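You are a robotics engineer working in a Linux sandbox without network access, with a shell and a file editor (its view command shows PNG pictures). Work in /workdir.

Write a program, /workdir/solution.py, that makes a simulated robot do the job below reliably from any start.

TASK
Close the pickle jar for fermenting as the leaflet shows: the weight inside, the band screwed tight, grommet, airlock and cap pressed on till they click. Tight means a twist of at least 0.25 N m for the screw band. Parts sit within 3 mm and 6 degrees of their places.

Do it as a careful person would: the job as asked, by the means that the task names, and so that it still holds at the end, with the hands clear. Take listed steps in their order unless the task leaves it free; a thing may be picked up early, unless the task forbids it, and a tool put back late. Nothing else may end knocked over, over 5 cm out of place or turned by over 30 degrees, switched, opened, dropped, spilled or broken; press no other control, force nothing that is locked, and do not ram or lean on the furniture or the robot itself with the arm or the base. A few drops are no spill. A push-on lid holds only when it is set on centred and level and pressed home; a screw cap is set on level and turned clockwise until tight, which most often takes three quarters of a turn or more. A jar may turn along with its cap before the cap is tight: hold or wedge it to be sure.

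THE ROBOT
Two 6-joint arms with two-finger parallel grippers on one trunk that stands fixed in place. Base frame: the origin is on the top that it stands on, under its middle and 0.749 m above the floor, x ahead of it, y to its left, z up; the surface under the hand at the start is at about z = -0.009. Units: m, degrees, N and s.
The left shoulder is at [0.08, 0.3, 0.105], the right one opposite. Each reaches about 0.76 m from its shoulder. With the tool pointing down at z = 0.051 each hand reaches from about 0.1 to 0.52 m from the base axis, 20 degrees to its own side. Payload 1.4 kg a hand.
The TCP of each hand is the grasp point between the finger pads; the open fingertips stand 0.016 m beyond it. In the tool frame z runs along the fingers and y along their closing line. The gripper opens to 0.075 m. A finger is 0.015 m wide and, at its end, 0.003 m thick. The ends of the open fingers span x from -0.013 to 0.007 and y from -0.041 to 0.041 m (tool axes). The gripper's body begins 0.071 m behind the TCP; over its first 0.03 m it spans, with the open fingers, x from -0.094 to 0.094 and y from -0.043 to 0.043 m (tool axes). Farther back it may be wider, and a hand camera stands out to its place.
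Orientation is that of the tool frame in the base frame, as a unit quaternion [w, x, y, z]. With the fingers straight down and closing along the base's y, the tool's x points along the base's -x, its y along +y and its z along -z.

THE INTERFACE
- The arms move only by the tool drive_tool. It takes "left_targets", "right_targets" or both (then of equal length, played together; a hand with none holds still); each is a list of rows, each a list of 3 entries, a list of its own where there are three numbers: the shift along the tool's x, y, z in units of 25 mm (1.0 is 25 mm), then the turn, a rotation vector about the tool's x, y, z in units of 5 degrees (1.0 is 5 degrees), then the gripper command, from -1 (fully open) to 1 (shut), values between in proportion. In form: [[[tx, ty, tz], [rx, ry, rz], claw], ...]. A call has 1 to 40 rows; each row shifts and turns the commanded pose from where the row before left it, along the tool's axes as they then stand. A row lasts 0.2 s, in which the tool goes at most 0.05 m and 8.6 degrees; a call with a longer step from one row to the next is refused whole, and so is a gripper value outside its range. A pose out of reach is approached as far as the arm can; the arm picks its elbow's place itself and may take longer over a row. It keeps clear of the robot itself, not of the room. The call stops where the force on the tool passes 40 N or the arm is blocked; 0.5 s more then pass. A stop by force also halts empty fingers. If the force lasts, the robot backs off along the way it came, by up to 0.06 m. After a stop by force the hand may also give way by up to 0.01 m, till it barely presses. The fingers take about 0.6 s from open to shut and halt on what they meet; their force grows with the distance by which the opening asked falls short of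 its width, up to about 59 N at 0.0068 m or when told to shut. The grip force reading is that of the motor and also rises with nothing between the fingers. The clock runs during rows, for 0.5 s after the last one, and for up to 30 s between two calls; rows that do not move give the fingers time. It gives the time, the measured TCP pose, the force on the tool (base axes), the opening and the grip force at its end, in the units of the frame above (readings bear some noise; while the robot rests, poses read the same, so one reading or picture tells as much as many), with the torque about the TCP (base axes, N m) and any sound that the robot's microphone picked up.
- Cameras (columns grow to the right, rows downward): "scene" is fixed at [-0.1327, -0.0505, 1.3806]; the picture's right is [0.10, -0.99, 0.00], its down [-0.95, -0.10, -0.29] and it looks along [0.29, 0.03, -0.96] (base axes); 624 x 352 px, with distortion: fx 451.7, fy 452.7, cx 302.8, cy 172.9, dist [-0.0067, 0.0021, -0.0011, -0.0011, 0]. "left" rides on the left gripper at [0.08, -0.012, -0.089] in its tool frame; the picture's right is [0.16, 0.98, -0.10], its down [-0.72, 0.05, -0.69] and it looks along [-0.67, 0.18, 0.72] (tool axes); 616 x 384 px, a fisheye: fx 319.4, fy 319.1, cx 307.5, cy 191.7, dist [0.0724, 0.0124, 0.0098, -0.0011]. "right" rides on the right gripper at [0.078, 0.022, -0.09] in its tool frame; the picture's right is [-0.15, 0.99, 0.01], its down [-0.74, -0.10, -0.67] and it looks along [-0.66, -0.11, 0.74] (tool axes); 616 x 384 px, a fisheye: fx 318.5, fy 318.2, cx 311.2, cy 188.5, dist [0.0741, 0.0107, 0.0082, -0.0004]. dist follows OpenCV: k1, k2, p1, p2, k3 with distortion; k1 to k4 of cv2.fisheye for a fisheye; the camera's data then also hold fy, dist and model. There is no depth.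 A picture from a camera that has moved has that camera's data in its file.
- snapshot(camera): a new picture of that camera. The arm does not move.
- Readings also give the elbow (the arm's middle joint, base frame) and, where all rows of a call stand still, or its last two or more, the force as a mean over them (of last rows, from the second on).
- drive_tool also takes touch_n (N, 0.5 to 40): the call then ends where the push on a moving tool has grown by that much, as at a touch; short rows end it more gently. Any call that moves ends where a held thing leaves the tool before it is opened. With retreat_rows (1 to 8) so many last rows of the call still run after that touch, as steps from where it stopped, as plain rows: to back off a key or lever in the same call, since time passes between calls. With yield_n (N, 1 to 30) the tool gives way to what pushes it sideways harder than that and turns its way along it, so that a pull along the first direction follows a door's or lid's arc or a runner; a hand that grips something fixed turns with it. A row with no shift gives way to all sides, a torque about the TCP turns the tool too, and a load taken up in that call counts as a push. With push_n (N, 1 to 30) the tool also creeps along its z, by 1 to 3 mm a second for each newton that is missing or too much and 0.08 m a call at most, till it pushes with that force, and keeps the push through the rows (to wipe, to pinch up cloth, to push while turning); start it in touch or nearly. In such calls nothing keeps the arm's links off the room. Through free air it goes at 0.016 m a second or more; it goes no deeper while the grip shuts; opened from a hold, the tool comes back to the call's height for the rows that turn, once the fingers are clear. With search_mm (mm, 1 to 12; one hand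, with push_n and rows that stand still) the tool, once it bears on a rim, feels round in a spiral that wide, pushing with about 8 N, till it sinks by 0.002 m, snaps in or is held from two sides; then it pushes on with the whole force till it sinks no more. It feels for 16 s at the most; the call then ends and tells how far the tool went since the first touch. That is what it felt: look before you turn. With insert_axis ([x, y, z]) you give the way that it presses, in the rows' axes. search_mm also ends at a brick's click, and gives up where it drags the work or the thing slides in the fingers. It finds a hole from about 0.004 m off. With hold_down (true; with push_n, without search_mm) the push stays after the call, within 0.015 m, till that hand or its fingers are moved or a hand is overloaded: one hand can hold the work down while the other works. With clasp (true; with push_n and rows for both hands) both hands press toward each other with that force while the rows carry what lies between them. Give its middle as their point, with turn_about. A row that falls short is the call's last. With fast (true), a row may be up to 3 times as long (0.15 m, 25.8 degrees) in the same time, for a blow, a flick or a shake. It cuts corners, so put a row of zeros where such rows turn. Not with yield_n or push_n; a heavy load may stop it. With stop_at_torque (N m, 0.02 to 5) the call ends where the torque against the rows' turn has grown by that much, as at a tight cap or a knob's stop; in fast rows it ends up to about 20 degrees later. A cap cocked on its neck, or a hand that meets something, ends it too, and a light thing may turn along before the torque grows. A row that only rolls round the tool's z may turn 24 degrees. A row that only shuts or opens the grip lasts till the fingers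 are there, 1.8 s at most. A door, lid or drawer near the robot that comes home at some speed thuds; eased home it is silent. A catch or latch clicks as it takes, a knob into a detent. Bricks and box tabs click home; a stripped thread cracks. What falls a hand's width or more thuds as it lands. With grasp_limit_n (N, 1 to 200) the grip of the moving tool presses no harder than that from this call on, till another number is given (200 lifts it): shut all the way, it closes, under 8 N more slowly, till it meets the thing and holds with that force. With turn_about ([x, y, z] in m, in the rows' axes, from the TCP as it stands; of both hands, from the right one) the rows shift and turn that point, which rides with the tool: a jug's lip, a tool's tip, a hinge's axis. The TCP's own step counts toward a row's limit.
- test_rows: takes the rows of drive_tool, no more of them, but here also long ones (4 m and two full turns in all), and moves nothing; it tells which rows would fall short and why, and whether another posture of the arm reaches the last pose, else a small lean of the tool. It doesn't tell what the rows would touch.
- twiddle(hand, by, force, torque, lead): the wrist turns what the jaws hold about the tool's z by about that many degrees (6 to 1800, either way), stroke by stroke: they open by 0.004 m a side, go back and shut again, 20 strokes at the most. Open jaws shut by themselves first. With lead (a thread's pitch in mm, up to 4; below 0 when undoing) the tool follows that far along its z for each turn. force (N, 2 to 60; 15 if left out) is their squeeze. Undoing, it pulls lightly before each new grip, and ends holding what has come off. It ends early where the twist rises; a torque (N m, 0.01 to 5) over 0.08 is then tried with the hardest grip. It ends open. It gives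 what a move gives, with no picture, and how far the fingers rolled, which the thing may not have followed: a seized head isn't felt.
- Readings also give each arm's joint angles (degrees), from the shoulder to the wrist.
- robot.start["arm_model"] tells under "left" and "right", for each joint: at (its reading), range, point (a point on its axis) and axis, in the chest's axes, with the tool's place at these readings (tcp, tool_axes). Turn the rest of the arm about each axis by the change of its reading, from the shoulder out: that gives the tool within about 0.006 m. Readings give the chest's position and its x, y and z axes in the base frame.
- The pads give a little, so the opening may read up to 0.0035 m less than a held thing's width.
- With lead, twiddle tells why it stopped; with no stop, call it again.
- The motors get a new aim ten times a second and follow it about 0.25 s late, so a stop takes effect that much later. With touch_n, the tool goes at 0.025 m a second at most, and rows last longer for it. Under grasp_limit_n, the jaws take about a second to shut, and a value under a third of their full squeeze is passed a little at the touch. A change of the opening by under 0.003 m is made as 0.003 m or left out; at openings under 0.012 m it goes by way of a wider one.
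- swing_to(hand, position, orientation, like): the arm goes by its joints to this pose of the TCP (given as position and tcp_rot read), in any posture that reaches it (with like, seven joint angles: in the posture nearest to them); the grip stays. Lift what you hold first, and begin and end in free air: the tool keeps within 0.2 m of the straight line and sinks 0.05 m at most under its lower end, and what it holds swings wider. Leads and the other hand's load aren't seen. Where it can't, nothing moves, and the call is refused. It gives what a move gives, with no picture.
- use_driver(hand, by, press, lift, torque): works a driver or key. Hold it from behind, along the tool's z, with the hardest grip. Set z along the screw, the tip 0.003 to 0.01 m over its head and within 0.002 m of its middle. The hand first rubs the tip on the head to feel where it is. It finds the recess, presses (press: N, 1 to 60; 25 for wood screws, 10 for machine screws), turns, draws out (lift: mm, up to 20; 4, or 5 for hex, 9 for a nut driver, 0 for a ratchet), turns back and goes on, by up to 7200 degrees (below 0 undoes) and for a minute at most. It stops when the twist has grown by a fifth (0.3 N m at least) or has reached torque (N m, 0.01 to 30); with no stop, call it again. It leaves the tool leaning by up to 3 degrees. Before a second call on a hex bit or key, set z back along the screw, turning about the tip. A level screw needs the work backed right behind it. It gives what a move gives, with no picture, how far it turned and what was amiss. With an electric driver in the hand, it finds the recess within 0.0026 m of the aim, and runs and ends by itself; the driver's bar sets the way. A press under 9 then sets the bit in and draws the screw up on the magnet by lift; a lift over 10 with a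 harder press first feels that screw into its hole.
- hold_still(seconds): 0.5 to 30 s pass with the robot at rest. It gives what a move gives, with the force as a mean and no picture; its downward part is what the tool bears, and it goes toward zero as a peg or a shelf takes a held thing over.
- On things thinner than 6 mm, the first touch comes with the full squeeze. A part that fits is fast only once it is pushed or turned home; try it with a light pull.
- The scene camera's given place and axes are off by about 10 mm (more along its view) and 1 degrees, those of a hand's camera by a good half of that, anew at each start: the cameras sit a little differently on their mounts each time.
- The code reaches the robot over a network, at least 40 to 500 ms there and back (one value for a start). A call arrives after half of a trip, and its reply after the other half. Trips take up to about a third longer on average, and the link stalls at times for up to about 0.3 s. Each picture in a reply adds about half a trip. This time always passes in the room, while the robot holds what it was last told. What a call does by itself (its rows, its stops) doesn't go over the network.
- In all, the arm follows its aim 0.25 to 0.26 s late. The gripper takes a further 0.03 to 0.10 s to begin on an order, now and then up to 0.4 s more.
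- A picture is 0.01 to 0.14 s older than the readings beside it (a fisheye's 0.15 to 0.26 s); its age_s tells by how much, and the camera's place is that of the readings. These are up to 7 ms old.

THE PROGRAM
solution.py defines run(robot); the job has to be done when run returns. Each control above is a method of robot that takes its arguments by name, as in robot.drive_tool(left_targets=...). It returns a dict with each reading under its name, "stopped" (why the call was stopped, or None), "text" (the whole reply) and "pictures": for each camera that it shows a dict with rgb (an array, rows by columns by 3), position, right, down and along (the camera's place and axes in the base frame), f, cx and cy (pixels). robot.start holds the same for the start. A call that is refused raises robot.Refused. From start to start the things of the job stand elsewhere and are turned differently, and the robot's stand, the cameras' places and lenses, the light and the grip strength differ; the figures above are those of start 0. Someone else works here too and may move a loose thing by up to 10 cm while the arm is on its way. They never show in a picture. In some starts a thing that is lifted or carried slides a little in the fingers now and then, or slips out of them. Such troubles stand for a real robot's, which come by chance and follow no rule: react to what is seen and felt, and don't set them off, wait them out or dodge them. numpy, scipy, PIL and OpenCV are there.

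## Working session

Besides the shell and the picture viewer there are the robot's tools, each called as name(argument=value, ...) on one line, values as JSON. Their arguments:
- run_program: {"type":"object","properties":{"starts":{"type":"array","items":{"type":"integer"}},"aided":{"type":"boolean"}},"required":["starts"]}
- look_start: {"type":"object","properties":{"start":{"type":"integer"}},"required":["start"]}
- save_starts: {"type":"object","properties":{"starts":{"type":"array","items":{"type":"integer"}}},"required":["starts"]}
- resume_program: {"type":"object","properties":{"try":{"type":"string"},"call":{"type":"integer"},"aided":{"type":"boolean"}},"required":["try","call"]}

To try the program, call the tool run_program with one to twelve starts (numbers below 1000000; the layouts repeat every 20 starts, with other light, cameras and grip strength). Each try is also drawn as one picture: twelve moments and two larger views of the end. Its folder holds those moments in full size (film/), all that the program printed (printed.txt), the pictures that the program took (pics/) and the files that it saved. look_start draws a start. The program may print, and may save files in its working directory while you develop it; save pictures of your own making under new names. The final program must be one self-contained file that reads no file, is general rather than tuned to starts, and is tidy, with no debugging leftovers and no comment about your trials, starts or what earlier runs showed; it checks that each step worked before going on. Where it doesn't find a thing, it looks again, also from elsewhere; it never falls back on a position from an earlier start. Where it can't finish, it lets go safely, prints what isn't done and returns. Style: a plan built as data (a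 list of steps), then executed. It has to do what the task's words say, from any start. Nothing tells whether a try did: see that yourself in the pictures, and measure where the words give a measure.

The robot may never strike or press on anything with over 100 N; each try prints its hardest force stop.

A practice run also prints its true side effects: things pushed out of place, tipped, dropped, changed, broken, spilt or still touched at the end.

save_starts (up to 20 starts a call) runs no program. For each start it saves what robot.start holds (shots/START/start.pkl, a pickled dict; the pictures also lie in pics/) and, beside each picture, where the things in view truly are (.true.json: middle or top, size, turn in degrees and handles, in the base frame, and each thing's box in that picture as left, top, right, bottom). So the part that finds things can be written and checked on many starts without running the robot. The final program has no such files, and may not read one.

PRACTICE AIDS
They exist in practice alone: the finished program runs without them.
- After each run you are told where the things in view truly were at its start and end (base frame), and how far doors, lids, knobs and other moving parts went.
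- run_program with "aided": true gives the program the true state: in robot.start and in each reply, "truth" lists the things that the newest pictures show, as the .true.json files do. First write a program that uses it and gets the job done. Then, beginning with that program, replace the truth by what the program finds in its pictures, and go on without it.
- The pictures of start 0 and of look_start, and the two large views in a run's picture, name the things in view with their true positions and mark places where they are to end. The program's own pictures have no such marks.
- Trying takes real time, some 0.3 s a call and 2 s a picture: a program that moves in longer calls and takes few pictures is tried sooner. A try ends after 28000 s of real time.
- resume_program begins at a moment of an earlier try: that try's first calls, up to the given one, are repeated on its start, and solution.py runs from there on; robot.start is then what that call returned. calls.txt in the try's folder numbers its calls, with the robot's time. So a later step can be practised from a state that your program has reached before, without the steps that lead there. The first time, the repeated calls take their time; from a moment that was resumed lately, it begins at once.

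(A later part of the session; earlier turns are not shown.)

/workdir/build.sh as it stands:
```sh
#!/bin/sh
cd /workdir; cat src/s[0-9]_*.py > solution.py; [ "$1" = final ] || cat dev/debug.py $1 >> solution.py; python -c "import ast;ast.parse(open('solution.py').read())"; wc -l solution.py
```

run_program(starts=[412,413,414,415,416,417,418,419,344,364,367,365], aided=true)

```text
start 412: the program ran to its end; ended at 1100 s after 522 calls; force stops 0; side effects: none; picture: runs/039_start412/film.png
truly, at the start (base frame, m): pickle jar middle [0.293, -0.085, 0.074], turned -32.0 degrees; glass weight middle [0.44, 0.006, 0.024], turned -130.0 degrees; sealing ring middle [0.221, 0.157, 0.016], turned 90.0 degrees; vented lid middle [0.31, 0.215, 0.002], turned -58.0 degrees; airlock float middle [0.453, -0.086, 0.027], turned 7.0 degrees; screw band middle [0.406, 0.213, 0.016], turned -8.0 degrees; grommet middle [0.203, 0.074, 0.019], turned 35.0 degrees; airlock middle [0.396, -0.169, 0.046], turned -86.0 degrees; airlock cap middle [0.455, -0.13, 0.018], turned 138.0 degrees; pickling leaflet middle [0.614, -0.2, 0.13], turned -87.0 degrees; pickling board middle [0.338, -0.053, 0.013], turned -86.0 degrees
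truly, at the end (base frame, m): pickle jar middle [0.279, -0.046, 0.074], turned -25.0 degrees; glass weight middle [0.279, -0.046, 0.122], turned -156.0 degrees; vented lid middle [0.279, -0.046, 0.138], turned -40.0 degrees; screw band middle [0.279, -0.046, 0.135], turned 117.0 degrees; grommet middle [0.279, -0.046, 0.143], turned 9.0 degrees; airlock middle [0.279, -0.046, 0.167], turned -59.0 degrees; airlock cap middle [0.279, -0.046, 0.193], turned 166.0 degrees; vinegar cruet middle [0.247, -0.795, 0.069], turned -87.0 degrees
522 The jar is closed.

start 413: the program ran to its end; ended at 1087 s after 617 calls; force stops 0; side effects: none; picture: runs/039_start413/film.png
truly, at the start (base frame, m): pickle jar middle [0.285, 0.157, 0.069], turned -104.0 degrees; glass weight middle [0.2, 0.036, 0.019], turned -171.0 degrees; sealing ring middle [0.368, 0.146, 0.011], turned -179.0 degrees; vented lid middle [0.147, 0.208, 0.012], turned -129.0 degrees; airlock float middle [0.2, -0.115, 0.007], turned 45.0 degrees; screw band middle [0.314, 0.378, 0.017], turned 154.0 degrees; grommet middle [0.38, 0.284, 0.014], turned 178.0 degrees; airlock middle [0.333, 0.045, 0.041], turned -90.0 degrees; airlock cap middle [0.391, -0.01, 0.013], turned 144.0 degrees; pickling board middle [0.282, 0.165, 0.008], turned -90.0 degrees; pickling leaflet middle [0.565, -0.044, 0.125], turned -88.0 degrees; vinegar cruet middle [0.208, -0.631, 0.064], turned -87.0 degrees; cruet stand middle [0.326, -0.684, 0.007], turned -87.0 degrees
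truly, at the end (base frame, m): pickle jar middle [0.338, -0.123, 0.054], turned -141.0 degrees; glass weight middle [0.34, -0.122, 0.102], turned 146.0 degrees; vented lid middle [0.339, -0.123, 0.117], turned 93.0 degrees; screw band middle [0.338, -0.123, 0.115], turned 178.0 degrees; grommet middle [0.339, -0.123, 0.123], turned 88.0 degrees; airlock middle [0.339, -0.123, 0.147], turned -108.0 degrees; airlock cap middle [0.339, -0.123, 0.173], turned 148.0 degrees; vinegar cruet middle [0.208, -0.631, 0.064], turned -87.0 degrees; cruet stand middle [0.326, -0.684, 0.007], turned -87.0 degrees; pickling board middle [0.282, 0.165, 0.008], turned -90.0 degrees
617 The jar is closed.

start 414: the program ran to its end; ended at 1106 s after 564 calls; force stops 0; side effects: none; picture: runs/039_start414/film.png
truly, at the start (base frame, m): pickle jar middle [0.28, 0.072, 0.069], turned 22.0 degrees; glass weight middle [0.278, -0.092, 0.019], turned -42.0 degrees; sealing ring middle [0.432, 0.167, 0.011], turned 12.0 degrees; vented lid middle [0.414, 0.084, 0.012], turned -59.0 degrees; airlock float middle [0.266, -0.21, 0.022], turned -90.0 degrees; screw band middle [0.199, 0.041, 0.017], turned -172.0 degrees; grommet middle [0.164, -0.115, 0.014], turned 41.0 degrees; airlock middle [0.348, -0.124, 0.041], turned -174.0 degrees; airlock cap middle [0.419, -0.194, 0.013], turned -157.0 degrees; pickling leaflet middle [0.59, -0.221, 0.125], turned -87.0 degrees; pickling board middle [0.302, -0.002, 0.008], turned -92.0 degrees
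truly, at the end (base frame, m): pickle jar middle [0.312, 0.029, 0.069], turned 7.0 degrees; glass weight middle [0.311, 0.028, 0.117], turned -34.0 degrees; vented lid middle [0.312, 0.029, 0.133], turned -179.0 degrees; airlock float middle [0.312, 0.028, 0.171], turned -29.0 degrees; screw band middle [0.312, 0.029, 0.13], turned -15.0 degrees; grommet middle [0.312, 0.029, 0.138], turned 110.0 degrees; airlock middle [0.312, 0.029, 0.162], turned -149.0 degrees; airlock cap middle [0.312, 0.029, 0.188], turned -118.0 degrees
191 Setback: the screw band is not where it was.
354 Setback: the grommet slipped out of the fingers.
564 The jar is closed.

start 415: the program ran to its end; ended at 1091 s after 548 calls; force stops 0; side effects: none; picture: runs/039_start415/film.png
truly, at the start (base frame, m): pickle jar middle [0.268, -0.153, 0.07], turned 24.0 degrees; glass weight middle [0.268, 0.187, 0.019], turned 37.0 degrees; sealing ring middle [0.409, 0.017, 0.012], turned -36.0 degrees; vented lid middle [0.383, 0.253, -0.003], turned -25.0 degrees; airlock float middle [0.21, -0.032, 0.023], turned -149.0 degrees; screw band middle [0.422, 0.099, 0.018], turned 69.0 degrees; grommet middle [0.359, -0.094, 0.015], turned 12.0 degrees; airlock middle [0.366, -0.18, 0.041], turned -98.0 degrees; airlock cap middle [0.3, -0.313, -0.001], turned -1.0 degrees; pickling leaflet middle [0.584, -0.229, 0.126], turned -95.0 degrees; pickling board middle [0.334, -0.054, 0.009], turned -98.0 degrees
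truly, at the end (base frame, m): pickle jar middle [0.276, 0.038, 0.07], turned 21.0 degrees; glass weight middle [0.277, 0.037, 0.117], turned 52.0 degrees; vented lid middle [0.276, 0.038, 0.133], turned -69.0 degrees; screw band middle [0.276, 0.038, 0.131], turned -138.0 degrees; grommet middle [0.276, 0.038, 0.139], turned 40.0 degrees; airlock middle [0.276, 0.038, 0.162], turned -62.0 degrees; airlock cap middle [0.276, 0.038, 0.189], turned -26.0 degrees; vinegar cruet middle [0.097, -0.749, 0.065], turned -64.0 degrees; rack upright middle [0.401, 0.766, 0.065], turned -98.0 degrees
37 Setback: the jar slipped out of the fingers.
548 The jar is closed.

start 416: the program ran to its end; ended at 957 s after 544 calls; force stops 0; side effects: none; picture: runs/039_start416/film.png
truly, at the start (base frame, m): pickle jar middle [0.388, 0.034, 0.07], turned -152.0 degrees; glass weight middle [0.218, -0.044, 0.019], turned -93.0 degrees; sealing ring middle [0.19, 0.22, 0.012], turned -41.0 degrees; vented lid middle [0.4, 0.151, 0.012], turned 84.0 degrees; airlock float middle [0.278, 0.106, 0.023], turned 92.0 degrees; screw band middle [0.305, 0.305, 0.014], turned -94.0 degrees; grommet middle [0.259, -0.177, 0.015], turned -66.0 degrees; airlock middle [0.408, -0.055, 0.041], turned -79.0 degrees; airlock cap middle [0.431, -0.222, -0.001], turned -17.0 degrees; pickling board middle [0.336, 0.053, 0.009], turned -79.0 degrees; pickling leaflet middle [0.639, -0.077, 0.126], turned -79.0 degrees
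truly, at the end (base frame, m): pickle jar middle [0.298, -0.001, 0.07], turned -175.0 degrees; glass weight middle [0.297, 0.0, 0.117], turned -92.0 degrees; vented lid middle [0.298, -0.001, 0.133], turned 45.0 degrees; airlock float middle [0.299, -0.003, 0.172], turned 104.0 degrees; screw band middle [0.298, -0.001, 0.131], turned 28.0 degrees; grommet middle [0.298, -0.001, 0.139], turned -41.0 degrees; airlock middle [0.298, -0.001, 0.163], turned -142.0 degrees; airlock cap middle [0.298, -0.001, 0.189], turned 27.0 degrees; vinegar cruet middle [0.373, -0.756, 0.065], turned -43.0 degrees; rack upright middle [0.129, 0.828, 0.065], turned -79.0 degrees; rack upright middle [0.192, 0.84, 0.065], turned -79.0 degrees
544 The jar is closed.

start 417: the program ran to its end; ended at 917 s after 522 calls; force stops 0; side effects: none; picture: runs/039_start417/film.png
truly, at the start (base frame, m): pickle jar middle [0.286, -0.033, 0.07], turned -138.0 degrees; glass weight middle [0.325, -0.15, 0.019], turned -6.0 degrees; sealing ring middle [0.235, 0.223, 0.006], turned 113.0 degrees; vented lid middle [0.233, 0.106, 0.012], turned -142.0 degrees; airlock float middle [0.399, -0.058, 0.023], turned 128.0 degrees; screw band middle [0.325, 0.169, 0.018], turned 74.0 degrees; grommet middle [0.438, -0.081, 0.015], turned 3.0 degrees; airlock middle [0.402, -0.155, 0.041], turned -91.0 degrees; airlock cap middle [0.409, -0.261, 0.014], turned -115.0 degrees; pickling leaflet middle [0.617, -0.291, 0.125], turned -92.0 degrees; pickling board middle [0.354, -0.033, 0.009], turned -91.0 degrees
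truly, at the end (base frame, m): pickle jar middle [0.286, 0.001, 0.07], turned -147.0 degrees; glass weight middle [0.286, -0.001, 0.117], turned 8.0 degrees; vented lid middle [0.286, 0.0, 0.133], turned -175.0 degrees; screw band middle [0.286, 0.001, 0.131], turned -154.0 degrees; grommet middle [0.286, 0.0, 0.139], turned 38.0 degrees; airlock middle [0.286, 0.0, 0.162], turned -61.0 degrees; airlock cap middle [0.286, 0.0, 0.189], turned -69.0 degrees; rack upright middle [0.38, 0.766, 0.065], turned -91.0 degrees; vinegar cruet middle [0.167, -0.822, 0.065], turned -90.0 degrees
522 The jar is closed.

start 418: the program ran to its end; ended at 1106 s after 572 calls; force stops 0; side effects: none; picture: runs/039_start418/film.png
truly, at the start (base frame, m): pickle jar middle [0.446, 0.125, 0.075], turned -87.0 degrees; glass weight middle [0.275, 0.292, 0.024], turned -139.0 degrees; sealing ring middle [0.281, 0.023, 0.017], turned 162.0 degrees; vented lid middle [0.385, 0.015, 0.017], turned 160.0 degrees; airlock float middle [0.439, 0.05, 0.028], turned 122.0 degrees; screw band middle [0.363, 0.288, 0.023], turned 97.0 degrees; grommet middle [0.272, 0.09, 0.02], turned -118.0 degrees; airlock middle [0.384, -0.061, 0.046], turned -93.0 degrees; airlock cap middle [0.356, -0.172, 0.019], turned -7.0 degrees; pickling leaflet middle [0.588, -0.209, 0.131], turned -96.0 degrees; pickling board middle [0.34, 0.061, 0.014], turned -93.0 degrees
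truly, at the end (base frame, m): pickle jar middle [0.249, -0.083, 0.075], turned -140.0 degrees; glass weight middle [0.25, -0.084, 0.122], turned 145.0 degrees; vented lid middle [0.249, -0.083, 0.138], turned 130.0 degrees; airlock float middle [0.248, -0.084, 0.177], turned 127.0 degrees; screw band middle [0.249, -0.083, 0.136], turned -164.0 degrees; grommet middle [0.249, -0.083, 0.144], turned -120.0 degrees; airlock middle [0.249, -0.083, 0.168], turned -104.0 degrees; airlock cap middle [0.249, -0.083, 0.194], turned -1.0 degrees; vinegar cruet middle [0.122, -0.735, 0.07], turned -97.0 degrees; cruet stand middle [0.229, -0.809, 0.013], turned -97.0 degrees
513 Setback: the fingers did not close on the airlock cap.
572 The jar is closed.

start 419: the program ran to its end; ended at 1150 s after 531 calls; force stops 0; side effects: none; picture: runs/039_start419/film.png
truly, at the start (base frame, m): pickle jar middle [0.193, -0.049, 0.077], turned 5.0 degrees; glass weight middle [0.463, 0.271, 0.026], turned 99.0 degrees; sealing ring middle [0.373, 0.367, 0.004], turned 166.0 degrees; vented lid middle [0.248, 0.291, 0.019], turned 44.0 degrees; airlock float middle [0.18, 0.069, 0.03], turned -148.0 degrees; screw band middle [0.388, 0.037, 0.025], turned -134.0 degrees; grommet middle [0.375, 0.251, 0.022], turned 138.0 degrees; airlock middle [0.334, -0.029, 0.048], turned -103.0 degrees; airlock cap middle [0.274, -0.167, 0.006], turned 168.0 degrees; pickling leaflet middle [0.528, -0.141, 0.132], turned -102.0 degrees; pickling board middle [0.313, 0.1, 0.016], turned -103.0 degrees
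truly, at the end (base frame, m): pickle jar middle [0.25, 0.007, 0.077], turned 3.0 degrees; glass weight middle [0.25, 0.005, 0.124], turned 37.0 degrees; vented lid middle [0.25, 0.006, 0.14], turned -49.0 degrees; airlock float middle [0.249, 0.007, 0.179], turned -149.0 degrees; screw band middle [0.25, 0.007, 0.138], turned 8.0 degrees; grommet middle [0.25, 0.006, 0.146], turned 88.0 degrees; airlock middle [0.25, 0.006, 0.169], turned 172.0 degrees; airlock cap middle [0.25, 0.006, 0.196], turned 151.0 degrees; cruet stand middle [0.11, -0.71, 0.015], turned -103.0 degrees; vinegar cruet middle [0.0, -0.683, 0.072], turned -137.0 degrees; cruet leaflet middle [0.358, -0.805, 0.132], turned -103.0 degrees; pickling board middle [0.313, 0.1, 0.016], turned -103.0 degrees
378 Setback: the airlock is not where it was.
531 The jar is closed.

start 344: the program ran to its end; ended at 1103 s after 601 calls; force stops 0; side effects: none; picture: runs/039_start344/film.png
truly, at the start (base frame, m): pickle jar middle [0.153, 0.052, 0.07], turned -140.0 degrees; glass weight middle [0.459, 0.18, 0.005], turned -53.0 degrees; sealing ring middle [0.359, 0.238, -0.003], turned 159.0 degrees; vented lid middle [0.348, -0.089, 0.013], turned -60.0 degrees; airlock float middle [-0.018, -0.113, 0.004], turned 61.0 degrees; screw band middle [0.449, 0.04, 0.018], turned -13.0 degrees; grommet middle [0.266, 0.194, 0.015], turned -57.0 degrees; airlock middle [0.227, -0.15, 0.042], turned -116.0 degrees; airlock cap middle [0.293, -0.198, 0.014], turned -96.0 degrees; pickling leaflet middle [0.358, -0.344, 0.126], turned -126.0 degrees; pickling board middle [0.258, -0.023, 0.009], turned -126.0 degrees
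truly, at the end (base frame, m): pickle jar middle [0.246, 0.019, 0.07], turned -135.0 degrees; glass weight middle [0.248, 0.018, 0.118], turned -101.0 degrees; vented lid middle [0.246, 0.019, 0.134], turned -20.0 degrees; airlock float middle [0.247, 0.018, 0.172], turned 96.0 degrees; screw band middle [0.246, 0.019, 0.131], turned 121.0 degrees; grommet middle [0.246, 0.019, 0.139], turned -82.0 degrees; airlock middle [0.246, 0.019, 0.163], turned -101.0 degrees; airlock cap middle [0.246, 0.019, 0.189], turned -20.0 degrees; pickling leaflet middle [0.358, -0.344, 0.126], turned -126.0 degrees
39 Setback: the jar slipped out of the fingers.
601 The jar is closed.

start 364: the program ran to its end; ended at 950 s after 561 calls; force stops 0; side effects: none; picture: runs/039_start364/film.png
truly, at the start (base frame, m): pickle jar middle [0.153, 0.052, 0.07], turned -140.0 degrees; glass weight middle [0.459, 0.18, 0.005], turned -53.0 degrees; sealing ring middle [0.359, 0.238, -0.003], turned 159.0 degrees; vented lid middle [0.348, -0.089, 0.013], turned -60.0 degrees; airlock float middle [-0.018, -0.113, 0.004], turned 61.0 degrees; screw band middle [0.449, 0.04, 0.018], turned -13.0 degrees; grommet middle [0.266, 0.194, 0.015], turned -57.0 degrees; airlock middle [0.227, -0.15, 0.042], turned -116.0 degrees; airlock cap middle [0.293, -0.198, 0.014], turned -96.0 degrees; pickling leaflet middle [0.358, -0.344, 0.126], turned -126.0 degrees; pickling board middle [0.258, -0.023, 0.009], turned -126.0 degrees
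truly, at the end (base frame, m): pickle jar middle [0.241, 0.02, 0.07], turned -127.0 degrees; glass weight middle [0.241, 0.019, 0.118], turned -93.0 degrees; vented lid middle [0.241, 0.02, 0.134], turned -49.0 degrees; screw band middle [0.241, 0.02, 0.131], turned 137.0 degrees; grommet middle [0.241, 0.02, 0.139], turned -83.0 degrees; airlock middle [0.241, 0.02, 0.163], turned -100.0 degrees; airlock cap middle [0.241, 0.02, 0.189], turned -42.0 degrees; pickling leaflet middle [0.358, -0.344, 0.126], turned -126.0 degrees
561 The jar is closed.

start 367: the program ran to its end; ended at 933 s after 524 calls; force stops 0; side effects: none; picture: runs/039_start367/film.png
truly, at the start (base frame, m): pickle jar middle [0.394, 0.193, 0.069], turned -67.0 degrees; glass weight middle [0.137, 0.14, 0.013], turned -36.0 degrees; sealing ring middle [0.318, 0.394, -0.004], turned -134.0 degrees; vented lid middle [0.154, 0.321, 0.012], turned -82.0 degrees; airlock float middle [0.234, -0.104, 0.022], turned -50.0 degrees; screw band middle [0.185, 0.247, 0.017], turned 24.0 degrees; grommet middle [0.321, 0.165, 0.014], turned -147.0 degrees; airlock middle [0.346, 0.004, 0.041], turned -87.0 degrees; airlock cap middle [0.372, -0.123, 0.008], turned -7.0 degrees; pickling board middle [0.289, 0.121, 0.008], turned -87.0 degrees; pickling leaflet middle [0.562, -0.097, 0.125], turned -86.0 degrees; vinegar cruet middle [0.207, -0.66, 0.064], turned -87.0 degrees; cruet stand middle [0.326, -0.713, 0.007], turned -87.0 degrees
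truly, at the end (base frame, m): pickle jar middle [0.205, 0.032, 0.069], turned -115.0 degrees; vented lid middle [0.205, 0.031, 0.133], turned -90.0 degrees; airlock float middle [0.207, 0.031, 0.171], turned -29.0 degrees; screw band middle [0.205, 0.032, 0.13], turned 120.0 degrees; grommet middle [0.205, 0.031, 0.138], turned 179.0 degrees; airlock middle [0.205, 0.031, 0.162], turned -88.0 degrees; airlock cap middle [0.205, 0.031, 0.188], turned 117.0 degrees; vinegar cruet middle [0.207, -0.66, 0.064], turned -87.0 degrees; cruet stand middle [0.326, -0.713, 0.007], turned -87.0 degrees; pickling board middle [0.289, 0.121, 0.008], turned -87.0 degrees
524 The jar is closed.

start 365: the program ran to its end; ended at 1176 s after 578 calls; force stops 0; side effects: none; picture: runs/039_start365/film.png
truly, at the start (base frame, m): pickle jar middle [0.339, 0.068, 0.072], turned 31.0 degrees; glass weight middle [0.397, 0.242, 0.022], turned 38.0 degrees; sealing ring middle [0.429, 0.14, 0.014], turned -134.0 degrees; vented lid middle [0.208, 0.26, 0.011], turned 62.0 degrees; airlock float middle [0.407, 0.073, 0.025], turned 63.0 degrees; screw band middle [0.209, 0.065, 0.02], turned -166.0 degrees; grommet middle [0.277, -0.1, 0.017], turned 121.0 degrees; airlock middle [0.371, -0.097, 0.044], turned -87.0 degrees; airlock cap middle [0.407, -0.167, 0.016], turned 16.0 degrees; pickling leaflet middle [0.606, -0.124, 0.128], turned -83.0 degrees; pickling board middle [0.314, 0.02, 0.011], turned -87.0 degrees
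truly, at the end (base frame, m): pickle jar middle [0.306, 0.03, 0.072], turned 9.0 degrees; glass weight middle [0.306, 0.028, 0.12], turned -14.0 degrees; vented lid middle [0.306, 0.03, 0.135], turned 82.0 degrees; screw band middle [0.306, 0.03, 0.133], turned -21.0 degrees; grommet middle [0.306, 0.03, 0.141], turned 147.0 degrees; airlock middle [0.306, 0.03, 0.165], turned -63.0 degrees; airlock cap middle [0.306, 0.03, 0.191], turned 46.0 degrees; vinegar cruet middle [0.27, -0.75, 0.067], turned -104.0 degrees; cruet stand middle [0.379, -0.761, 0.01], turned -86.0 degrees
578 The jar is closed.
```

```bash
cd /workdir && grep -h "END" runs/039_*/log.txt | cut -c1-220; ./build.sh final && cp solution.py final_040.py && python /tmp/unused.py solution.py; awk 'length>120' solution.py; echo "--- comments:"; grep -n "#" solution.py | cut -c1-150; echo "--- io:"; grep -n "print(\|open(\|truth\|pickle\.\|imwrite" solution.py
```

```text
 601 END t=1103.2 cpu=235 jar:(246 19 70) t0 band:(0 0 1) t0 y121/-135 lid:(0 0 1) t0 ring:(0 -1 0) t0 cap:(0 0 0) t0 floa:(1 -1 -0) t0 weig:(2 -1 1) t0 grom:(0 0 0) t0 airl:(0 0 1) t0
 561 END t=949.8 cpu=163 jar:(241 20 70) t0 band:(0 0 1) t0 y137/-127 lid:(0 0 1) t0 ring:(0 0 0) t0 cap:(0 0 0) t0 floa:(1 1 -0) t0 weig:(0 -1 1) t0 grom:(0 0 0) t0 airl:(0 0 1) t0
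 578 END t=1176.2 cpu=143 jar:(306 30 72) t0 band:(0 0 1) t0 y-21/9 lid:(0 0 -0) t0 ring:(0 0 0) t0 cap:(0 0 0) t0 floa:(0 1 -0) t0 weig:(0 -2 1) t0 grom:(0 0 -0) t0 airl:(0 0 1) t0
 524 END t=932.7 cpu=150 jar:(205 32 69) t0 band:(0 0 1) t0 y120/-115 lid:(0 -1 1) t0 ring:(0 -1 0) t0 cap:(0 -1 0) t0 floa:(2 -1 0) t0 weig:(1 1 1) t0 grom:(0 -1 0) t0 airl:(0 -1 1) t0
 522 END t=1100.0 cpu=129 jar:(279 -46 74) t0 band:(0 0 1) t0 y117/-25 lid:(0 0 1) t0 ring:(0 0 0) t0 cap:(0 0 0) t0 floa:(0 -1 -0) t0 weig:(0 0 1) t0 grom:(0 0 -0) t0 airl:(0 0 1) t0
 617 END t=1087.4 cpu=153 jar:(338 -123 54) t0 band:(0 0 1) t0 y178/-141 lid:(1 0 -1) t0 ring:(1 0 0) t0 cap:(1 0 0) t0 floa:(-1 0 0) t0 weig:(2 1 1) t0 grom:(1 0 0) t0 airl:(1 0 1) t0
 564 END t=1105.7 cpu=156 jar:(312 29 69) t0 band:(0 0 1) t0 y-15/7 lid:(0 0 1) t0 ring:(0 0 0) t0 cap:(0 0 0) t0 floa:(0 -1 0) t0 weig:(-1 -1 1) t0 grom:(0 0 0) t0 airl:(0 0 1) t0
 548 END t=1090.9 cpu=192 jar:(276 38 70) t0 band:(0 0 1) t0 y-138/21 lid:(0 0 -1) t0 ring:(0 -1 0) t0 cap:(0 0 0) t0 floa:(-1 -1 -0) t0 weig:(1 -1 -1) t0 grom:(0 0 0) t0 airl:(0 0 -1) t0
 544 END t=956.9 cpu=132 jar:(298 -1 70) t0 band:(0 0 1) t0 y28/-175 lid:(0 0 -1) t0 ring:(0 0 0) t0 cap:(0 0 0) t0 floa:(1 -2 -0) t0 weig:(-1 1 -1) t0 grom:(0 0 0) t0 airl:(0 0 1) t0
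 522 END t=917.2 cpu=151 jar:(286 1 70) t0 band:(0 0 1) t0 y-154/-147 lid:(0 -1 -1) t0 ring:(0 -1 0) t0 cap:(0 -1 0) t0 floa:(1 1 -0) t0 weig:(0 -2 -1) t0 grom:(0 -1 0) t0 airl:(0 -1 -1) t0
 572 END t=1105.9 cpu=137 jar:(249 -83 75) t0 band:(0 0 1) t0 y-164/-140 lid:(0 0 -0) t0 ring:(0 0 0) t0 cap:(0 0 0) t0 floa:(-1 -1 -0) t0 weig:(1 -1 -1) t0 grom:(0 0 -0) t0 airl:(0 0 1) t0
 531 END t=1150.2 cpu=134 jar:(250 7 77) t0 band:(0 0 1) t0 y8/3 lid:(0 -1 -0) t0 ring:(0 -1 0) t0 cap:(0 -1 0) t0 floa:(-1 0 -0) t0 weig:(0 -2 -1) t0 grom:(0 -1 -0) t0 airl:(0 -1 -0) t0
2285 solution.py
unused def __getitem__
never loaded __getitem__
arg edges view
undefined []
--- comments:
23:# ---------------------------------------------------------------- geometry
165:# ---------------------------------------------------------------- pictures
286:# ---------------------------------------------------------------- fitting shapes to pictures
525:# A finger in the tool's axes, in millimetres, with y counted outward from its pad.
551:# ---------------------------------------------------------------- calibration
752:# ---------------------------------------------------------------- the things of the job
754:# In the tool's axes: the middle of the fingers' ends, and their lowest corner when the hand is pitched.
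839:# The robot's fixed pieces as boxes (middle, half size): the plate under each arm, and the camera's mast.
1054:# ---------------------------------------------------------------- moving an arm
1095:    WRIST_GIVE = np.array([0, 0, 0, 0.1, 0.1, 0])  # radians for each newton metre
1316:# ---------------------------------------------------------------- planning and looking
1318:# Joint angles of the left arm in degrees; the right arm mirrors them.
1323:# What the robot wants kept free: a gap between its arms, and a box of this half size round the base of each.
1325:PASSAGE, PADDING = 3 * MM, 8 * MM  # the gap that a path should leave, and how much the models overstate sizes
1518:# ---------------------------------------------------------------- taking and setting down
1520:LIGHT_GRIP, FIRM_GRIP = 8, 50  # newtons
1521:HEAVY = 6  # newtons: less than the jar weighs, and more than any other part seems to
1522:TIPPED = 7 * DEG  # a part that seems to lean less than this stands level
1523:AWKWARD, HOPELESS = 16, 40  # the costs of a poor grip, and of a part that cannot be gripped at all
1524:FINE_REACH = 0.44  # how far from its base an arm can fit a part finely
1525:STEEP = 42 * DEG  # the greatest pitch of the hand at which it can press a part down
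1526:LEAST_ROOM = 1.5 * MM  # the gap that a grip should leave round the hand
1857:# ---------------------------------------------------------------- the skills of the job
1860:TIGHT = 0.33  # newton metres: the twist that is asked for, and a margin for the wrist's friction
1861:PRESS = 30  # newtons
2229:# ---------------------------------------------------------------- the plan
--- io:
2272:        print(f'Setback: {setback}.')
2285:    print('Not done: ' + '; '.join(left) if left else 'The jar is closed.')
```

run_program(starts=[512,513,514,515,516,517,518,519,520,521,522,523])

```text
start 512: the program ran to its end; ended at 955 s after 500 calls; force stops 0; side effects: none; picture: runs/040_start512/film.png
truly, at the start (base frame, m): pickle jar middle [0.293, -0.085, 0.074], turned -32.0 degrees; glass weight middle [0.44, 0.006, 0.024], turned -130.0 degrees; sealing ring middle [0.221, 0.157, 0.016], turned 90.0 degrees; vented lid middle [0.31, 0.215, 0.002], turned -58.0 degrees; airlock float middle [0.453, -0.086, 0.027], turned 7.0 degrees; screw band middle [0.406, 0.213, 0.016], turned -8.0 degrees; grommet middle [0.203, 0.074, 0.019], turned 35.0 degrees; airlock middle [0.396, -0.169, 0.046], turned -86.0 degrees; airlock cap middle [0.455, -0.13, 0.018], turned 138.0 degrees; pickling leaflet middle [0.614, -0.2, 0.13], turned -87.0 degrees; pickling board middle [0.338, -0.053, 0.013], turned -86.0 degrees
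truly, at the end (base frame, m): pickle jar middle [0.259, -0.026, 0.074], turned -31.0 degrees; glass weight middle [0.259, -0.027, 0.122], turned -160.0 degrees; vented lid middle [0.259, -0.027, 0.138], turned -51.0 degrees; airlock float middle [0.259, -0.028, 0.176], turned 31.0 degrees; screw band middle [0.259, -0.026, 0.135], turned 107.0 degrees; grommet middle [0.259, -0.027, 0.143], turned 0.0 degrees; airlock middle [0.259, -0.027, 0.167], turned -55.0 degrees; airlock cap middle [0.259, -0.027, 0.193], turned 170.0 degrees; vinegar cruet middle [0.247, -0.795, 0.069], turned -87.0 degrees
The jar is closed.

start 513: the program ran to its end; ended at 1454 s after 636 calls; force stops 0; side effects: none; picture: runs/040_start513/film.png
truly, at the start (base frame, m): pickle jar middle [0.285, 0.157, 0.069], turned -104.0 degrees; glass weight middle [0.2, 0.036, 0.019], turned -171.0 degrees; sealing ring middle [0.368, 0.146, 0.011], turned -179.0 degrees; vented lid middle [0.147, 0.208, 0.012], turned -129.0 degrees; airlock float middle [0.2, -0.115, 0.007], turned 45.0 degrees; screw band middle [0.314, 0.378, 0.017], turned 154.0 degrees; grommet middle [0.38, 0.284, 0.014], turned 178.0 degrees; airlock middle [0.333, 0.045, 0.041], turned -90.0 degrees; airlock cap middle [0.391, -0.01, 0.013], turned 144.0 degrees; pickling board middle [0.282, 0.165, 0.008], turned -90.0 degrees; pickling leaflet middle [0.565, -0.044, 0.125], turned -88.0 degrees; vinegar cruet middle [0.208, -0.631, 0.064], turned -87.0 degrees; cruet stand middle [0.326, -0.684, 0.007], turned -87.0 degrees
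truly, at the end (base frame, m): pickle jar middle [0.333, -0.126, 0.054], turned -138.0 degrees; glass weight middle [0.335, -0.126, 0.102], turned 149.0 degrees; vented lid middle [0.334, -0.125, 0.117], turned 90.0 degrees; screw band middle [0.333, -0.126, 0.115], turned -145.0 degrees; grommet middle [0.334, -0.125, 0.123], turned 100.0 degrees; airlock middle [0.334, -0.125, 0.147], turned -109.0 degrees; airlock cap middle [0.334, -0.125, 0.173], turned 148.0 degrees; vinegar cruet middle [0.208, -0.631, 0.064], turned -87.0 degrees; cruet stand middle [0.326, -0.684, 0.007], turned -87.0 degrees; pickling board middle [0.282, 0.165, 0.008], turned -90.0 degrees
Setback: the jar is not where it was.
The jar is closed.

start 514: the program ran to its end; ended at 945 s after 557 calls; force stops 0; side effects: none; picture: runs/040_start514/film.png
truly, at the start (base frame, m): pickle jar middle [0.28, 0.072, 0.069], turned 22.0 degrees; glass weight middle [0.278, -0.092, 0.019], turned -42.0 degrees; sealing ring middle [0.432, 0.167, 0.011], turned 12.0 degrees; vented lid middle [0.414, 0.084, 0.012], turned -59.0 degrees; airlock float middle [0.266, -0.21, 0.022], turned -90.0 degrees; screw band middle [0.199, 0.041, 0.017], turned -172.0 degrees; grommet middle [0.164, -0.115, 0.014], turned 41.0 degrees; airlock middle [0.348, -0.124, 0.041], turned -174.0 degrees; airlock cap middle [0.419, -0.194, 0.013], turned -157.0 degrees; pickling leaflet middle [0.59, -0.221, 0.125], turned -87.0 degrees; pickling board middle [0.302, -0.002, 0.008], turned -92.0 degrees
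truly, at the end (base frame, m): pickle jar middle [0.313, 0.043, 0.069], turned 14.0 degrees; glass weight middle [0.314, 0.041, 0.117], turned -43.0 degrees; vented lid middle [0.313, 0.043, 0.133], turned -172.0 degrees; screw band middle [0.313, 0.043, 0.13], turned 82.0 degrees; grommet middle [0.313, 0.043, 0.138], turned 73.0 degrees; airlock middle [0.313, 0.043, 0.162], turned -148.0 degrees; airlock cap middle [0.313, 0.043, 0.188], turned -117.0 degrees
The jar is closed.

start 515: the program ran to its end; ended at 1077 s after 555 calls; force stops 0; side effects: none; picture: runs/040_start515/film.png
truly, at the start (base frame, m): pickle jar middle [0.268, -0.153, 0.07], turned 24.0 degrees; glass weight middle [0.268, 0.187, 0.019], turned 37.0 degrees; sealing ring middle [0.409, 0.017, 0.012], turned -36.0 degrees; vented lid middle [0.383, 0.253, -0.003], turned -25.0 degrees; airlock float middle [0.21, -0.032, 0.023], turned -149.0 degrees; screw band middle [0.422, 0.099, 0.018], turned 69.0 degrees; grommet middle [0.359, -0.094, 0.015], turned 12.0 degrees; airlock middle [0.366, -0.18, 0.041], turned -98.0 degrees; airlock cap middle [0.3, -0.313, -0.001], turned -1.0 degrees; pickling leaflet middle [0.584, -0.229, 0.126], turned -95.0 degrees; pickling board middle [0.334, -0.054, 0.009], turned -98.0 degrees
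truly, at the end (base frame, m): pickle jar middle [0.276, 0.037, 0.07], turned 38.0 degrees; glass weight middle [0.277, 0.036, 0.117], turned 41.0 degrees; vented lid middle [0.276, 0.037, 0.133], turned -84.0 degrees; screw band middle [0.276, 0.037, 0.131], turned -151.0 degrees; grommet middle [0.276, 0.037, 0.139], turned 33.0 degrees; airlock middle [0.276, 0.037, 0.163], turned -64.0 degrees; airlock cap middle [0.276, 0.037, 0.189], turned 153.0 degrees; vinegar cruet middle [0.097, -0.749, 0.065], turned -64.0 degrees
The jar is closed.

start 516: the program ran to its end; ended at 921 s after 533 calls; force stops 0; side effects: none; picture: runs/040_start516/film.png
truly, at the start (base frame, m): pickle jar middle [0.388, 0.034, 0.07], turned -152.0 degrees; glass weight middle [0.218, -0.044, 0.019], turned -93.0 degrees; sealing ring middle [0.19, 0.22, 0.012], turned -41.0 degrees; vented lid middle [0.4, 0.151, 0.012], turned 84.0 degrees; airlock float middle [0.278, 0.106, 0.023], turned 92.0 degrees; screw band middle [0.305, 0.305, 0.014], turned -94.0 degrees; grommet middle [0.259, -0.177, 0.015], turned -66.0 degrees; airlock middle [0.408, -0.055, 0.041], turned -79.0 degrees; airlock cap middle [0.431, -0.222, -0.001], turned -17.0 degrees; pickling board middle [0.336, 0.053, 0.009], turned -79.0 degrees; pickling leaflet middle [0.639, -0.077, 0.126], turned -79.0 degrees
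truly, at the end (base frame, m): pickle jar middle [0.264, 0.027, 0.07], turned -179.0 degrees; glass weight middle [0.264, 0.028, 0.117], turned -105.0 degrees; vented lid middle [0.264, 0.027, 0.133], turned 41.0 degrees; screw band middle [0.264, 0.027, 0.131], turned -80.0 degrees; grommet middle [0.264, 0.027, 0.139], turned -38.0 degrees; airlock middle [0.264, 0.027, 0.163], turned -54.0 degrees; airlock cap middle [0.264, 0.027, 0.189], turned 31.0 degrees; vinegar cruet middle [0.373, -0.756, 0.065], turned -43.0 degrees; rack upright middle [0.129, 0.828, 0.065], turned -79.0 degrees; rack upright middle [0.192, 0.84, 0.065], turned -79.0 degrees
The jar is closed.

start 517: the program ran to its end; ended at 896 s after 532 calls; force stops 0; side effects: none; picture: runs/040_start517/film.png
truly, at the start (base frame, m): pickle jar middle [0.286, -0.033, 0.07], turned -138.0 degrees; glass weight middle [0.325, -0.15, 0.019], turned -6.0 degrees; sealing ring middle [0.235, 0.223, 0.006], turned 113.0 degrees; vented lid middle [0.233, 0.106, 0.012], turned -142.0 degrees; airlock float middle [0.399, -0.058, 0.023], turned 128.0 degrees; screw band middle [0.325, 0.169, 0.018], turned 74.0 degrees; grommet middle [0.438, -0.081, 0.015], turned 3.0 degrees; airlock middle [0.402, -0.155, 0.041], turned -91.0 degrees; airlock cap middle [0.409, -0.261, 0.014], turned -115.0 degrees; pickling leaflet middle [0.617, -0.291, 0.125], turned -92.0 degrees; pickling board middle [0.354, -0.033, 0.009], turned -91.0 degrees
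truly, at the end (base frame, m): pickle jar middle [0.279, 0.001, 0.07], turned -152.0 degrees; glass weight middle [0.28, 0.001, 0.117], turned 4.0 degrees; vented lid middle [0.279, 0.001, 0.133], turned -178.0 degrees; screw band middle [0.279, 0.001, 0.131], turned -151.0 degrees; grommet middle [0.279, 0.001, 0.139], turned 35.0 degrees; airlock middle [0.279, 0.001, 0.162], turned -61.0 degrees; airlock cap middle [0.279, 0.001, 0.189], turned -68.0 degrees; rack upright middle [0.38, 0.766, 0.065], turned -91.0 degrees; vinegar cruet middle [0.167, -0.822, 0.065], turned -90.0 degrees
The jar is closed.

start 518: the program ran to its end; ended at 979 s after 538 calls; force stops 0; side effects: none; picture: runs/040_start518/film.png
truly, at the start (base frame, m): pickle jar middle [0.446, 0.125, 0.075], turned -87.0 degrees; glass weight middle [0.275, 0.292, 0.024], turned -139.0 degrees; sealing ring middle [0.281, 0.023, 0.017], turned 162.0 degrees; vented lid middle [0.385, 0.015, 0.017], turned 160.0 degrees; airlock float middle [0.439, 0.05, 0.028], turned 122.0 degrees; screw band middle [0.363, 0.288, 0.023], turned 97.0 degrees; grommet middle [0.272, 0.09, 0.02], turned -118.0 degrees; airlock middle [0.384, -0.061, 0.046], turned -93.0 degrees; airlock cap middle [0.356, -0.172, 0.019], turned -7.0 degrees; pickling leaflet middle [0.588, -0.209, 0.131], turned -96.0 degrees; pickling board middle [0.34, 0.061, 0.014], turned -93.0 degrees
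truly, at the end (base frame, m): pickle jar middle [0.243, -0.084, 0.075], turned -137.0 degrees; glass weight middle [0.244, -0.086, 0.122], turned 150.0 degrees; vented lid middle [0.243, -0.085, 0.138], turned 151.0 degrees; airlock float middle [0.242, -0.085, 0.177], turned 128.0 degrees; screw band middle [0.243, -0.084, 0.136], turned -160.0 degrees; grommet middle [0.243, -0.085, 0.144], turned -126.0 degrees; airlock middle [0.243, -0.085, 0.168], turned -92.0 degrees; airlock cap middle [0.243, -0.085, 0.194], turned 39.0 degrees; vinegar cruet middle [0.122, -0.735, 0.07], turned -97.0 degrees; cruet stand middle [0.229, -0.809, 0.013], turned -97.0 degrees
The jar is closed.

start 519: the program ran to its end; ended at 999 s after 524 calls; force stops 0; side effects: none; picture: runs/040_start519/film.png
truly, at the start (base frame, m): pickle jar middle [0.193, -0.049, 0.077], turned 5.0 degrees; glass weight middle [0.463, 0.271, 0.026], turned 99.0 degrees; sealing ring middle [0.373, 0.367, 0.004], turned 166.0 degrees; vented lid middle [0.248, 0.291, 0.019], turned 44.0 degrees; airlock float middle [0.18, 0.069, 0.03], turned -148.0 degrees; screw band middle [0.388, 0.037, 0.025], turned -134.0 degrees; grommet middle [0.375, 0.251, 0.022], turned 138.0 degrees; airlock middle [0.334, -0.029, 0.048], turned -103.0 degrees; airlock cap middle [0.274, -0.167, 0.006], turned 168.0 degrees; pickling leaflet middle [0.528, -0.141, 0.132], turned -102.0 degrees; pickling board middle [0.313, 0.1, 0.016], turned -103.0 degrees
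truly, at the end (base frame, m): pickle jar middle [0.225, -0.002, 0.077], turned 6.0 degrees; glass weight middle [0.224, -0.002, 0.124], turned 39.0 degrees; vented lid middle [0.225, -0.002, 0.14], turned -41.0 degrees; screw band middle [0.225, -0.002, 0.138], turned 100.0 degrees; grommet middle [0.225, -0.002, 0.146], turned 84.0 degrees; airlock middle [0.225, -0.002, 0.169], turned 0.0 degrees; airlock cap middle [0.225, -0.002, 0.196], turned 153.0 degrees; cruet stand middle [0.11, -0.71, 0.015], turned -103.0 degrees; vinegar cruet middle [0.0, -0.683, 0.072], turned -137.0 degrees; cruet leaflet middle [0.358, -0.805, 0.132], turned -103.0 degrees; pickling board middle [0.313, 0.1, 0.016], turned -103.0 degrees
Setback: the screw band is not where it was.
The jar is closed.

start 520: the program ran to its end; ended at 925 s after 460 calls; force stops 0; side effects: none; picture: runs/040_start520/film.png
truly, at the start (base frame, m): pickle jar middle [0.297, 0.159, 0.068], turned -97.0 degrees; glass weight middle [0.21, 0.342, 0.018], turned 156.0 degrees; sealing ring middle [0.296, 0.003, 0.01], turned 32.0 degrees; vented lid middle [0.429, 0.248, 0.011], turned -178.0 degrees; airlock float middle [0.214, 0.107, 0.021], turned -91.0 degrees; screw band middle [0.329, 0.305, 0.016], turned 35.0 degrees; grommet middle [0.223, -0.087, -0.002], turned 134.0 degrees; airlock middle [0.374, 0.048, 0.04], turned -89.0 degrees; airlock cap middle [0.44, 0.055, 0.012], turned 63.0 degrees; pickling board middle [0.322, 0.167, 0.007], turned -89.0 degrees; pickling leaflet middle [0.607, -0.125, 0.124], turned -87.0 degrees; vinegar cruet middle [0.252, -0.61, 0.063], turned -113.0 degrees; cruet stand middle [0.353, -0.702, 0.006], turned -88.0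 degrees
truly, at the end (base frame, m): pickle jar middle [0.301, 0.158, 0.068], turned -111.0 degrees; vented lid middle [0.301, 0.158, 0.132], turned 155.0 degrees; screw band middle [0.301, 0.158, 0.129], turned 151.0 degrees; grommet middle [0.301, 0.158, 0.137], turned -163.0 degrees; airlock middle [0.301, 0.158, 0.161], turned -96.0 degrees; airlock cap middle [0.301, 0.158, 0.187], turned 48.0 degrees; vinegar cruet middle [0.252, -0.61, 0.063], turned -113.0 degrees; cruet stand middle [0.353, -0.702, 0.006], turned -88.0 degrees; pickling board middle [0.322, 0.167, 0.007], turned -89.0 degrees
The jar is closed.

start 521: the program ran to its end; ended at 894 s after 508 calls; force stops 0; side effects: none; picture: runs/040_start521/film.png
truly, at the start (base frame, m): pickle jar middle [0.296, 0.099, 0.07], turned 83.0 degrees; glass weight middle [0.449, 0.319, 0.02], turned -75.0 degrees; sealing ring middle [0.273, 0.254, 0.012], turned 104.0 degrees; vented lid middle [0.386, 0.144, 0.013], turned -142.0 degrees; airlock float middle [0.245, -0.146, 0.008], turned 49.0 degrees; screw band middle [0.251, 0.348, 0.018], turned -170.0 degrees; grommet middle [0.183, -0.078, 0.015], turned 115.0 degrees; airlock middle [0.373, 0.004, 0.042], turned -93.0 degrees; airlock cap middle [0.36, -0.094, 0.014], turned 46.0 degrees; pickling board middle [0.328, 0.127, 0.009], turned -93.0 degrees; pickling leaflet middle [0.584, -0.095, 0.126], turned -93.0 degrees
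truly, at the end (base frame, m): pickle jar middle [0.243, 0.059, 0.07], turned 64.0 degrees; vented lid middle [0.243, 0.058, 0.134], turned -175.0 degrees; airlock float middle [0.243, 0.059, 0.172], turned 66.0 degrees; screw band middle [0.243, 0.059, 0.131], turned -73.0 degrees; grommet middle [0.243, 0.058, 0.139], turned 147.0 degrees; airlock middle [0.243, 0.058, 0.163], turned -77.0 degrees; airlock cap middle [0.243, 0.058, 0.19], turned 77.0 degrees; vinegar cruet middle [0.124, -0.688, 0.065], turned -131.0 degrees; cruet stand middle [0.268, -0.736, 0.008], turned -141.0 degrees
The jar is closed.

start 522: the program ran to its end; ended at 1001 s after 545 calls; force stops 0; side effects: none; picture: runs/040_start522/film.png
truly, at the start (base frame, m): pickle jar middle [0.35, 0.045, 0.072], turned 6.0 degrees; glass weight middle [0.412, 0.244, 0.021], turned 5.0 degrees; sealing ring middle [0.275, 0.289, 0.014], turned 98.0 degrees; vented lid middle [0.394, 0.34, -0.001], turned 57.0 degrees; airlock float middle [0.323, -0.047, 0.025], turned 68.0 degrees; screw band middle [0.512, 0.127, 0.017], turned 115.0 degrees; grommet middle [0.304, -0.195, 0.002], turned -116.0 degrees; airlock middle [0.402, -0.065, 0.043], turned -94.0 degrees; airlock cap middle [0.458, -0.111, 0.016], turned 108.0 degrees; pickling leaflet middle [0.615, -0.16, 0.127], turned -94.0 degrees; pickling board middle [0.36, 0.058, 0.011], turned -94.0 degrees; vinegar cruet middle [0.201, -0.684, 0.067], turned -114.0 degrees
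truly, at the end (base frame, m): pickle jar middle [0.268, 0.055, 0.072], turned -12.0 degrees; glass weight middle [0.269, 0.053, 0.119], turned -47.0 degrees; vented lid middle [0.268, 0.055, 0.135], turned -51.0 degrees; screw band middle [0.268, 0.055, 0.133], turned -90.0 degrees; grommet middle [0.268, 0.055, 0.141], turned -138.0 degrees; airlock middle [0.268, 0.055, 0.164], turned -72.0 degrees; airlock cap middle [0.268, 0.055, 0.191], turned 147.0 degrees; vinegar cruet middle [0.201, -0.684, 0.067], turned -114.0 degrees; cruet stand middle [0.292, -0.774, 0.01], turned -94.0 degrees
Setback: the jar slipped out of the fingers.
The jar is closed.

start 523: the program ran to its end; ended at 1026 s after 511 calls; force stops 0; side effects: none; picture: runs/040_start523/film.png
truly, at the start (base frame, m): pickle jar middle [0.212, 0.128, 0.073], turned -126.0 degrees; glass weight middle [0.439, 0.057, 0.022], turned 24.0 degrees; sealing ring middle [0.416, 0.121, 0.015], turned 28.0 degrees; vented lid middle [0.31, -0.096, 0.015], turned -83.0 degrees; airlock float middle [0.409, -0.086, 0.026], turned -55.0 degrees; screw band middle [0.35, 0.158, 0.021], turned -111.0 degrees; grommet middle [0.216, -0.019, 0.018], turned -179.0 degrees; airlock middle [0.347, -0.177, 0.044], turned -95.0 degrees; airlock cap middle [0.29, -0.267, 0.017], turned -90.0 degrees; pickling leaflet middle [0.55, -0.255, 0.128], turned -97.0 degrees; pickling board middle [0.309, -0.053, 0.012], turned -95.0 degrees
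truly, at the end (base frame, m): pickle jar middle [0.274, 0.073, 0.073], turned -122.0 degrees; vented lid middle [0.275, 0.073, 0.136], turned -55.0 degrees; screw band middle [0.274, 0.073, 0.133], turned -67.0 degrees; grommet middle [0.275, 0.073, 0.142], turned -137.0 degrees; airlock middle [0.275, 0.073, 0.165], turned -56.0 degrees; airlock cap middle [0.275, 0.073, 0.192], turned -6.0 degrees; rack upright middle [0.386, 0.753, 0.068], turned -98.0 degrees; pickling leaflet middle [0.55, -0.255, 0.128], turned -97.0 degrees; vinegar cruet middle [0.093, -0.796, 0.068], turned -98.0 degrees; end cap middle [0.333, 0.775, 0.007], turned -109.0 degrees
The jar is closed.
```

View /workdir/runs/040_start523/film.png

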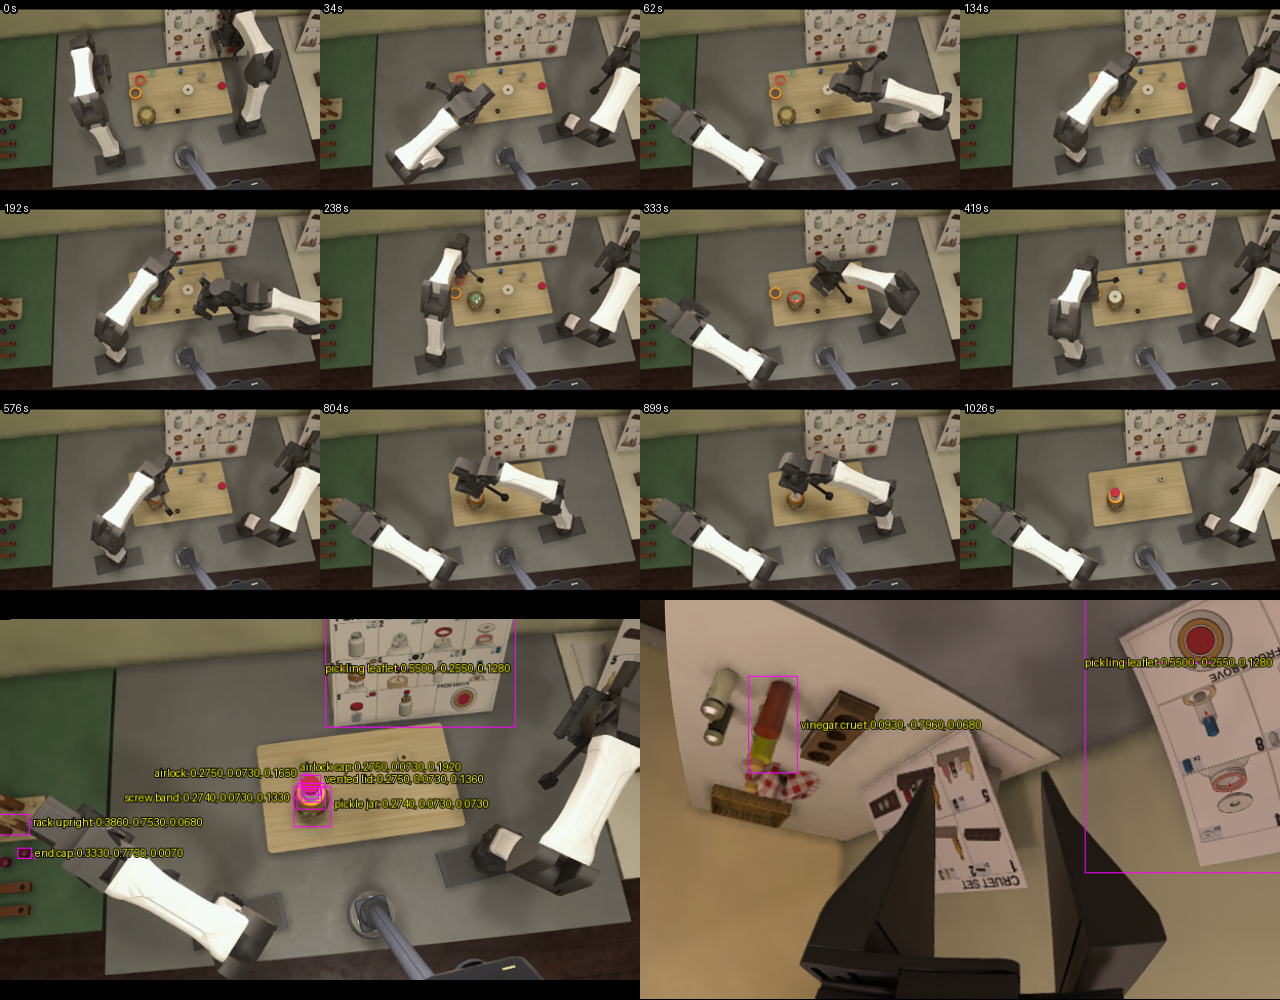

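```bash
cd /workdir && cmp solution.py final_040.py && ls runs/040_start523 runs/040_start523/film && ls runs/040_start523/pics | grep png | tr '\n' ' ' && tail -5 runs/040_start523/calls.txt | cut -c1-250 && cat runs/040_start523/printed.txt
```

```text
runs/040_start523:
calls.txt
film
film.png
pics
printed.txt
solution.py

runs/040_start523/film:
00_0s.png
01_34s.png
02_62s.png
03_134s.png
04_192s.png
05_238s.png
06_333s.png
07_419s.png
08_576s.png
09_804s.png
10_899s.png
11_1026s.png
000_left.png 000_right.png 000_scene.png 007_scene.png 009_left.png 012_left.png 014_left.png 017_left.png 020_left.png 024_right.png 027_right.png 029_right.png 032_right.png 035_right.png 040_left.png 052_left.png 070_left.png 073_left.png 082_left.png 085_left.png 091_left.png 092_right.png 110_left.png 116_left.png 118_right.png 122_left.png 142_left.png 145_left.png 149_left.png 150_right.png 159_left.png 166_left.png 168_right.png 172_right.png 189_right.png 191_right.png 198_right.png 199_left.png 212_right.png 217_right.png 219_left.png 223_left.png 240_left.png 243_left.png 249_left.png 250_right.png 263_left.png 267_left.png 279_left.png 293_left.png 304_left.png 315_left.png 326_left.png 351_left.png 353_right.png 356_left.png 374_left.png 376_left.png 384_left.png 385_right.png 388_left.png 389_right.png 399_left.png 413_right.png 422_right.png 424_right.png 429_right.png 443_right.png 458_right.png 481_right.png 483_right.png 488_right.png 503_right.png 508_right.png 510_right.png 527_right.png 529_right.png 534_right.png 536_right.png 550_right.png 507 1011.8 s drive_tool
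508 1013.1 s drive_tool
509 1015.8 s drive_tool
510 1017.6 s drive_tool
511 1025.6 s drive_tool
The jar is closed.
```

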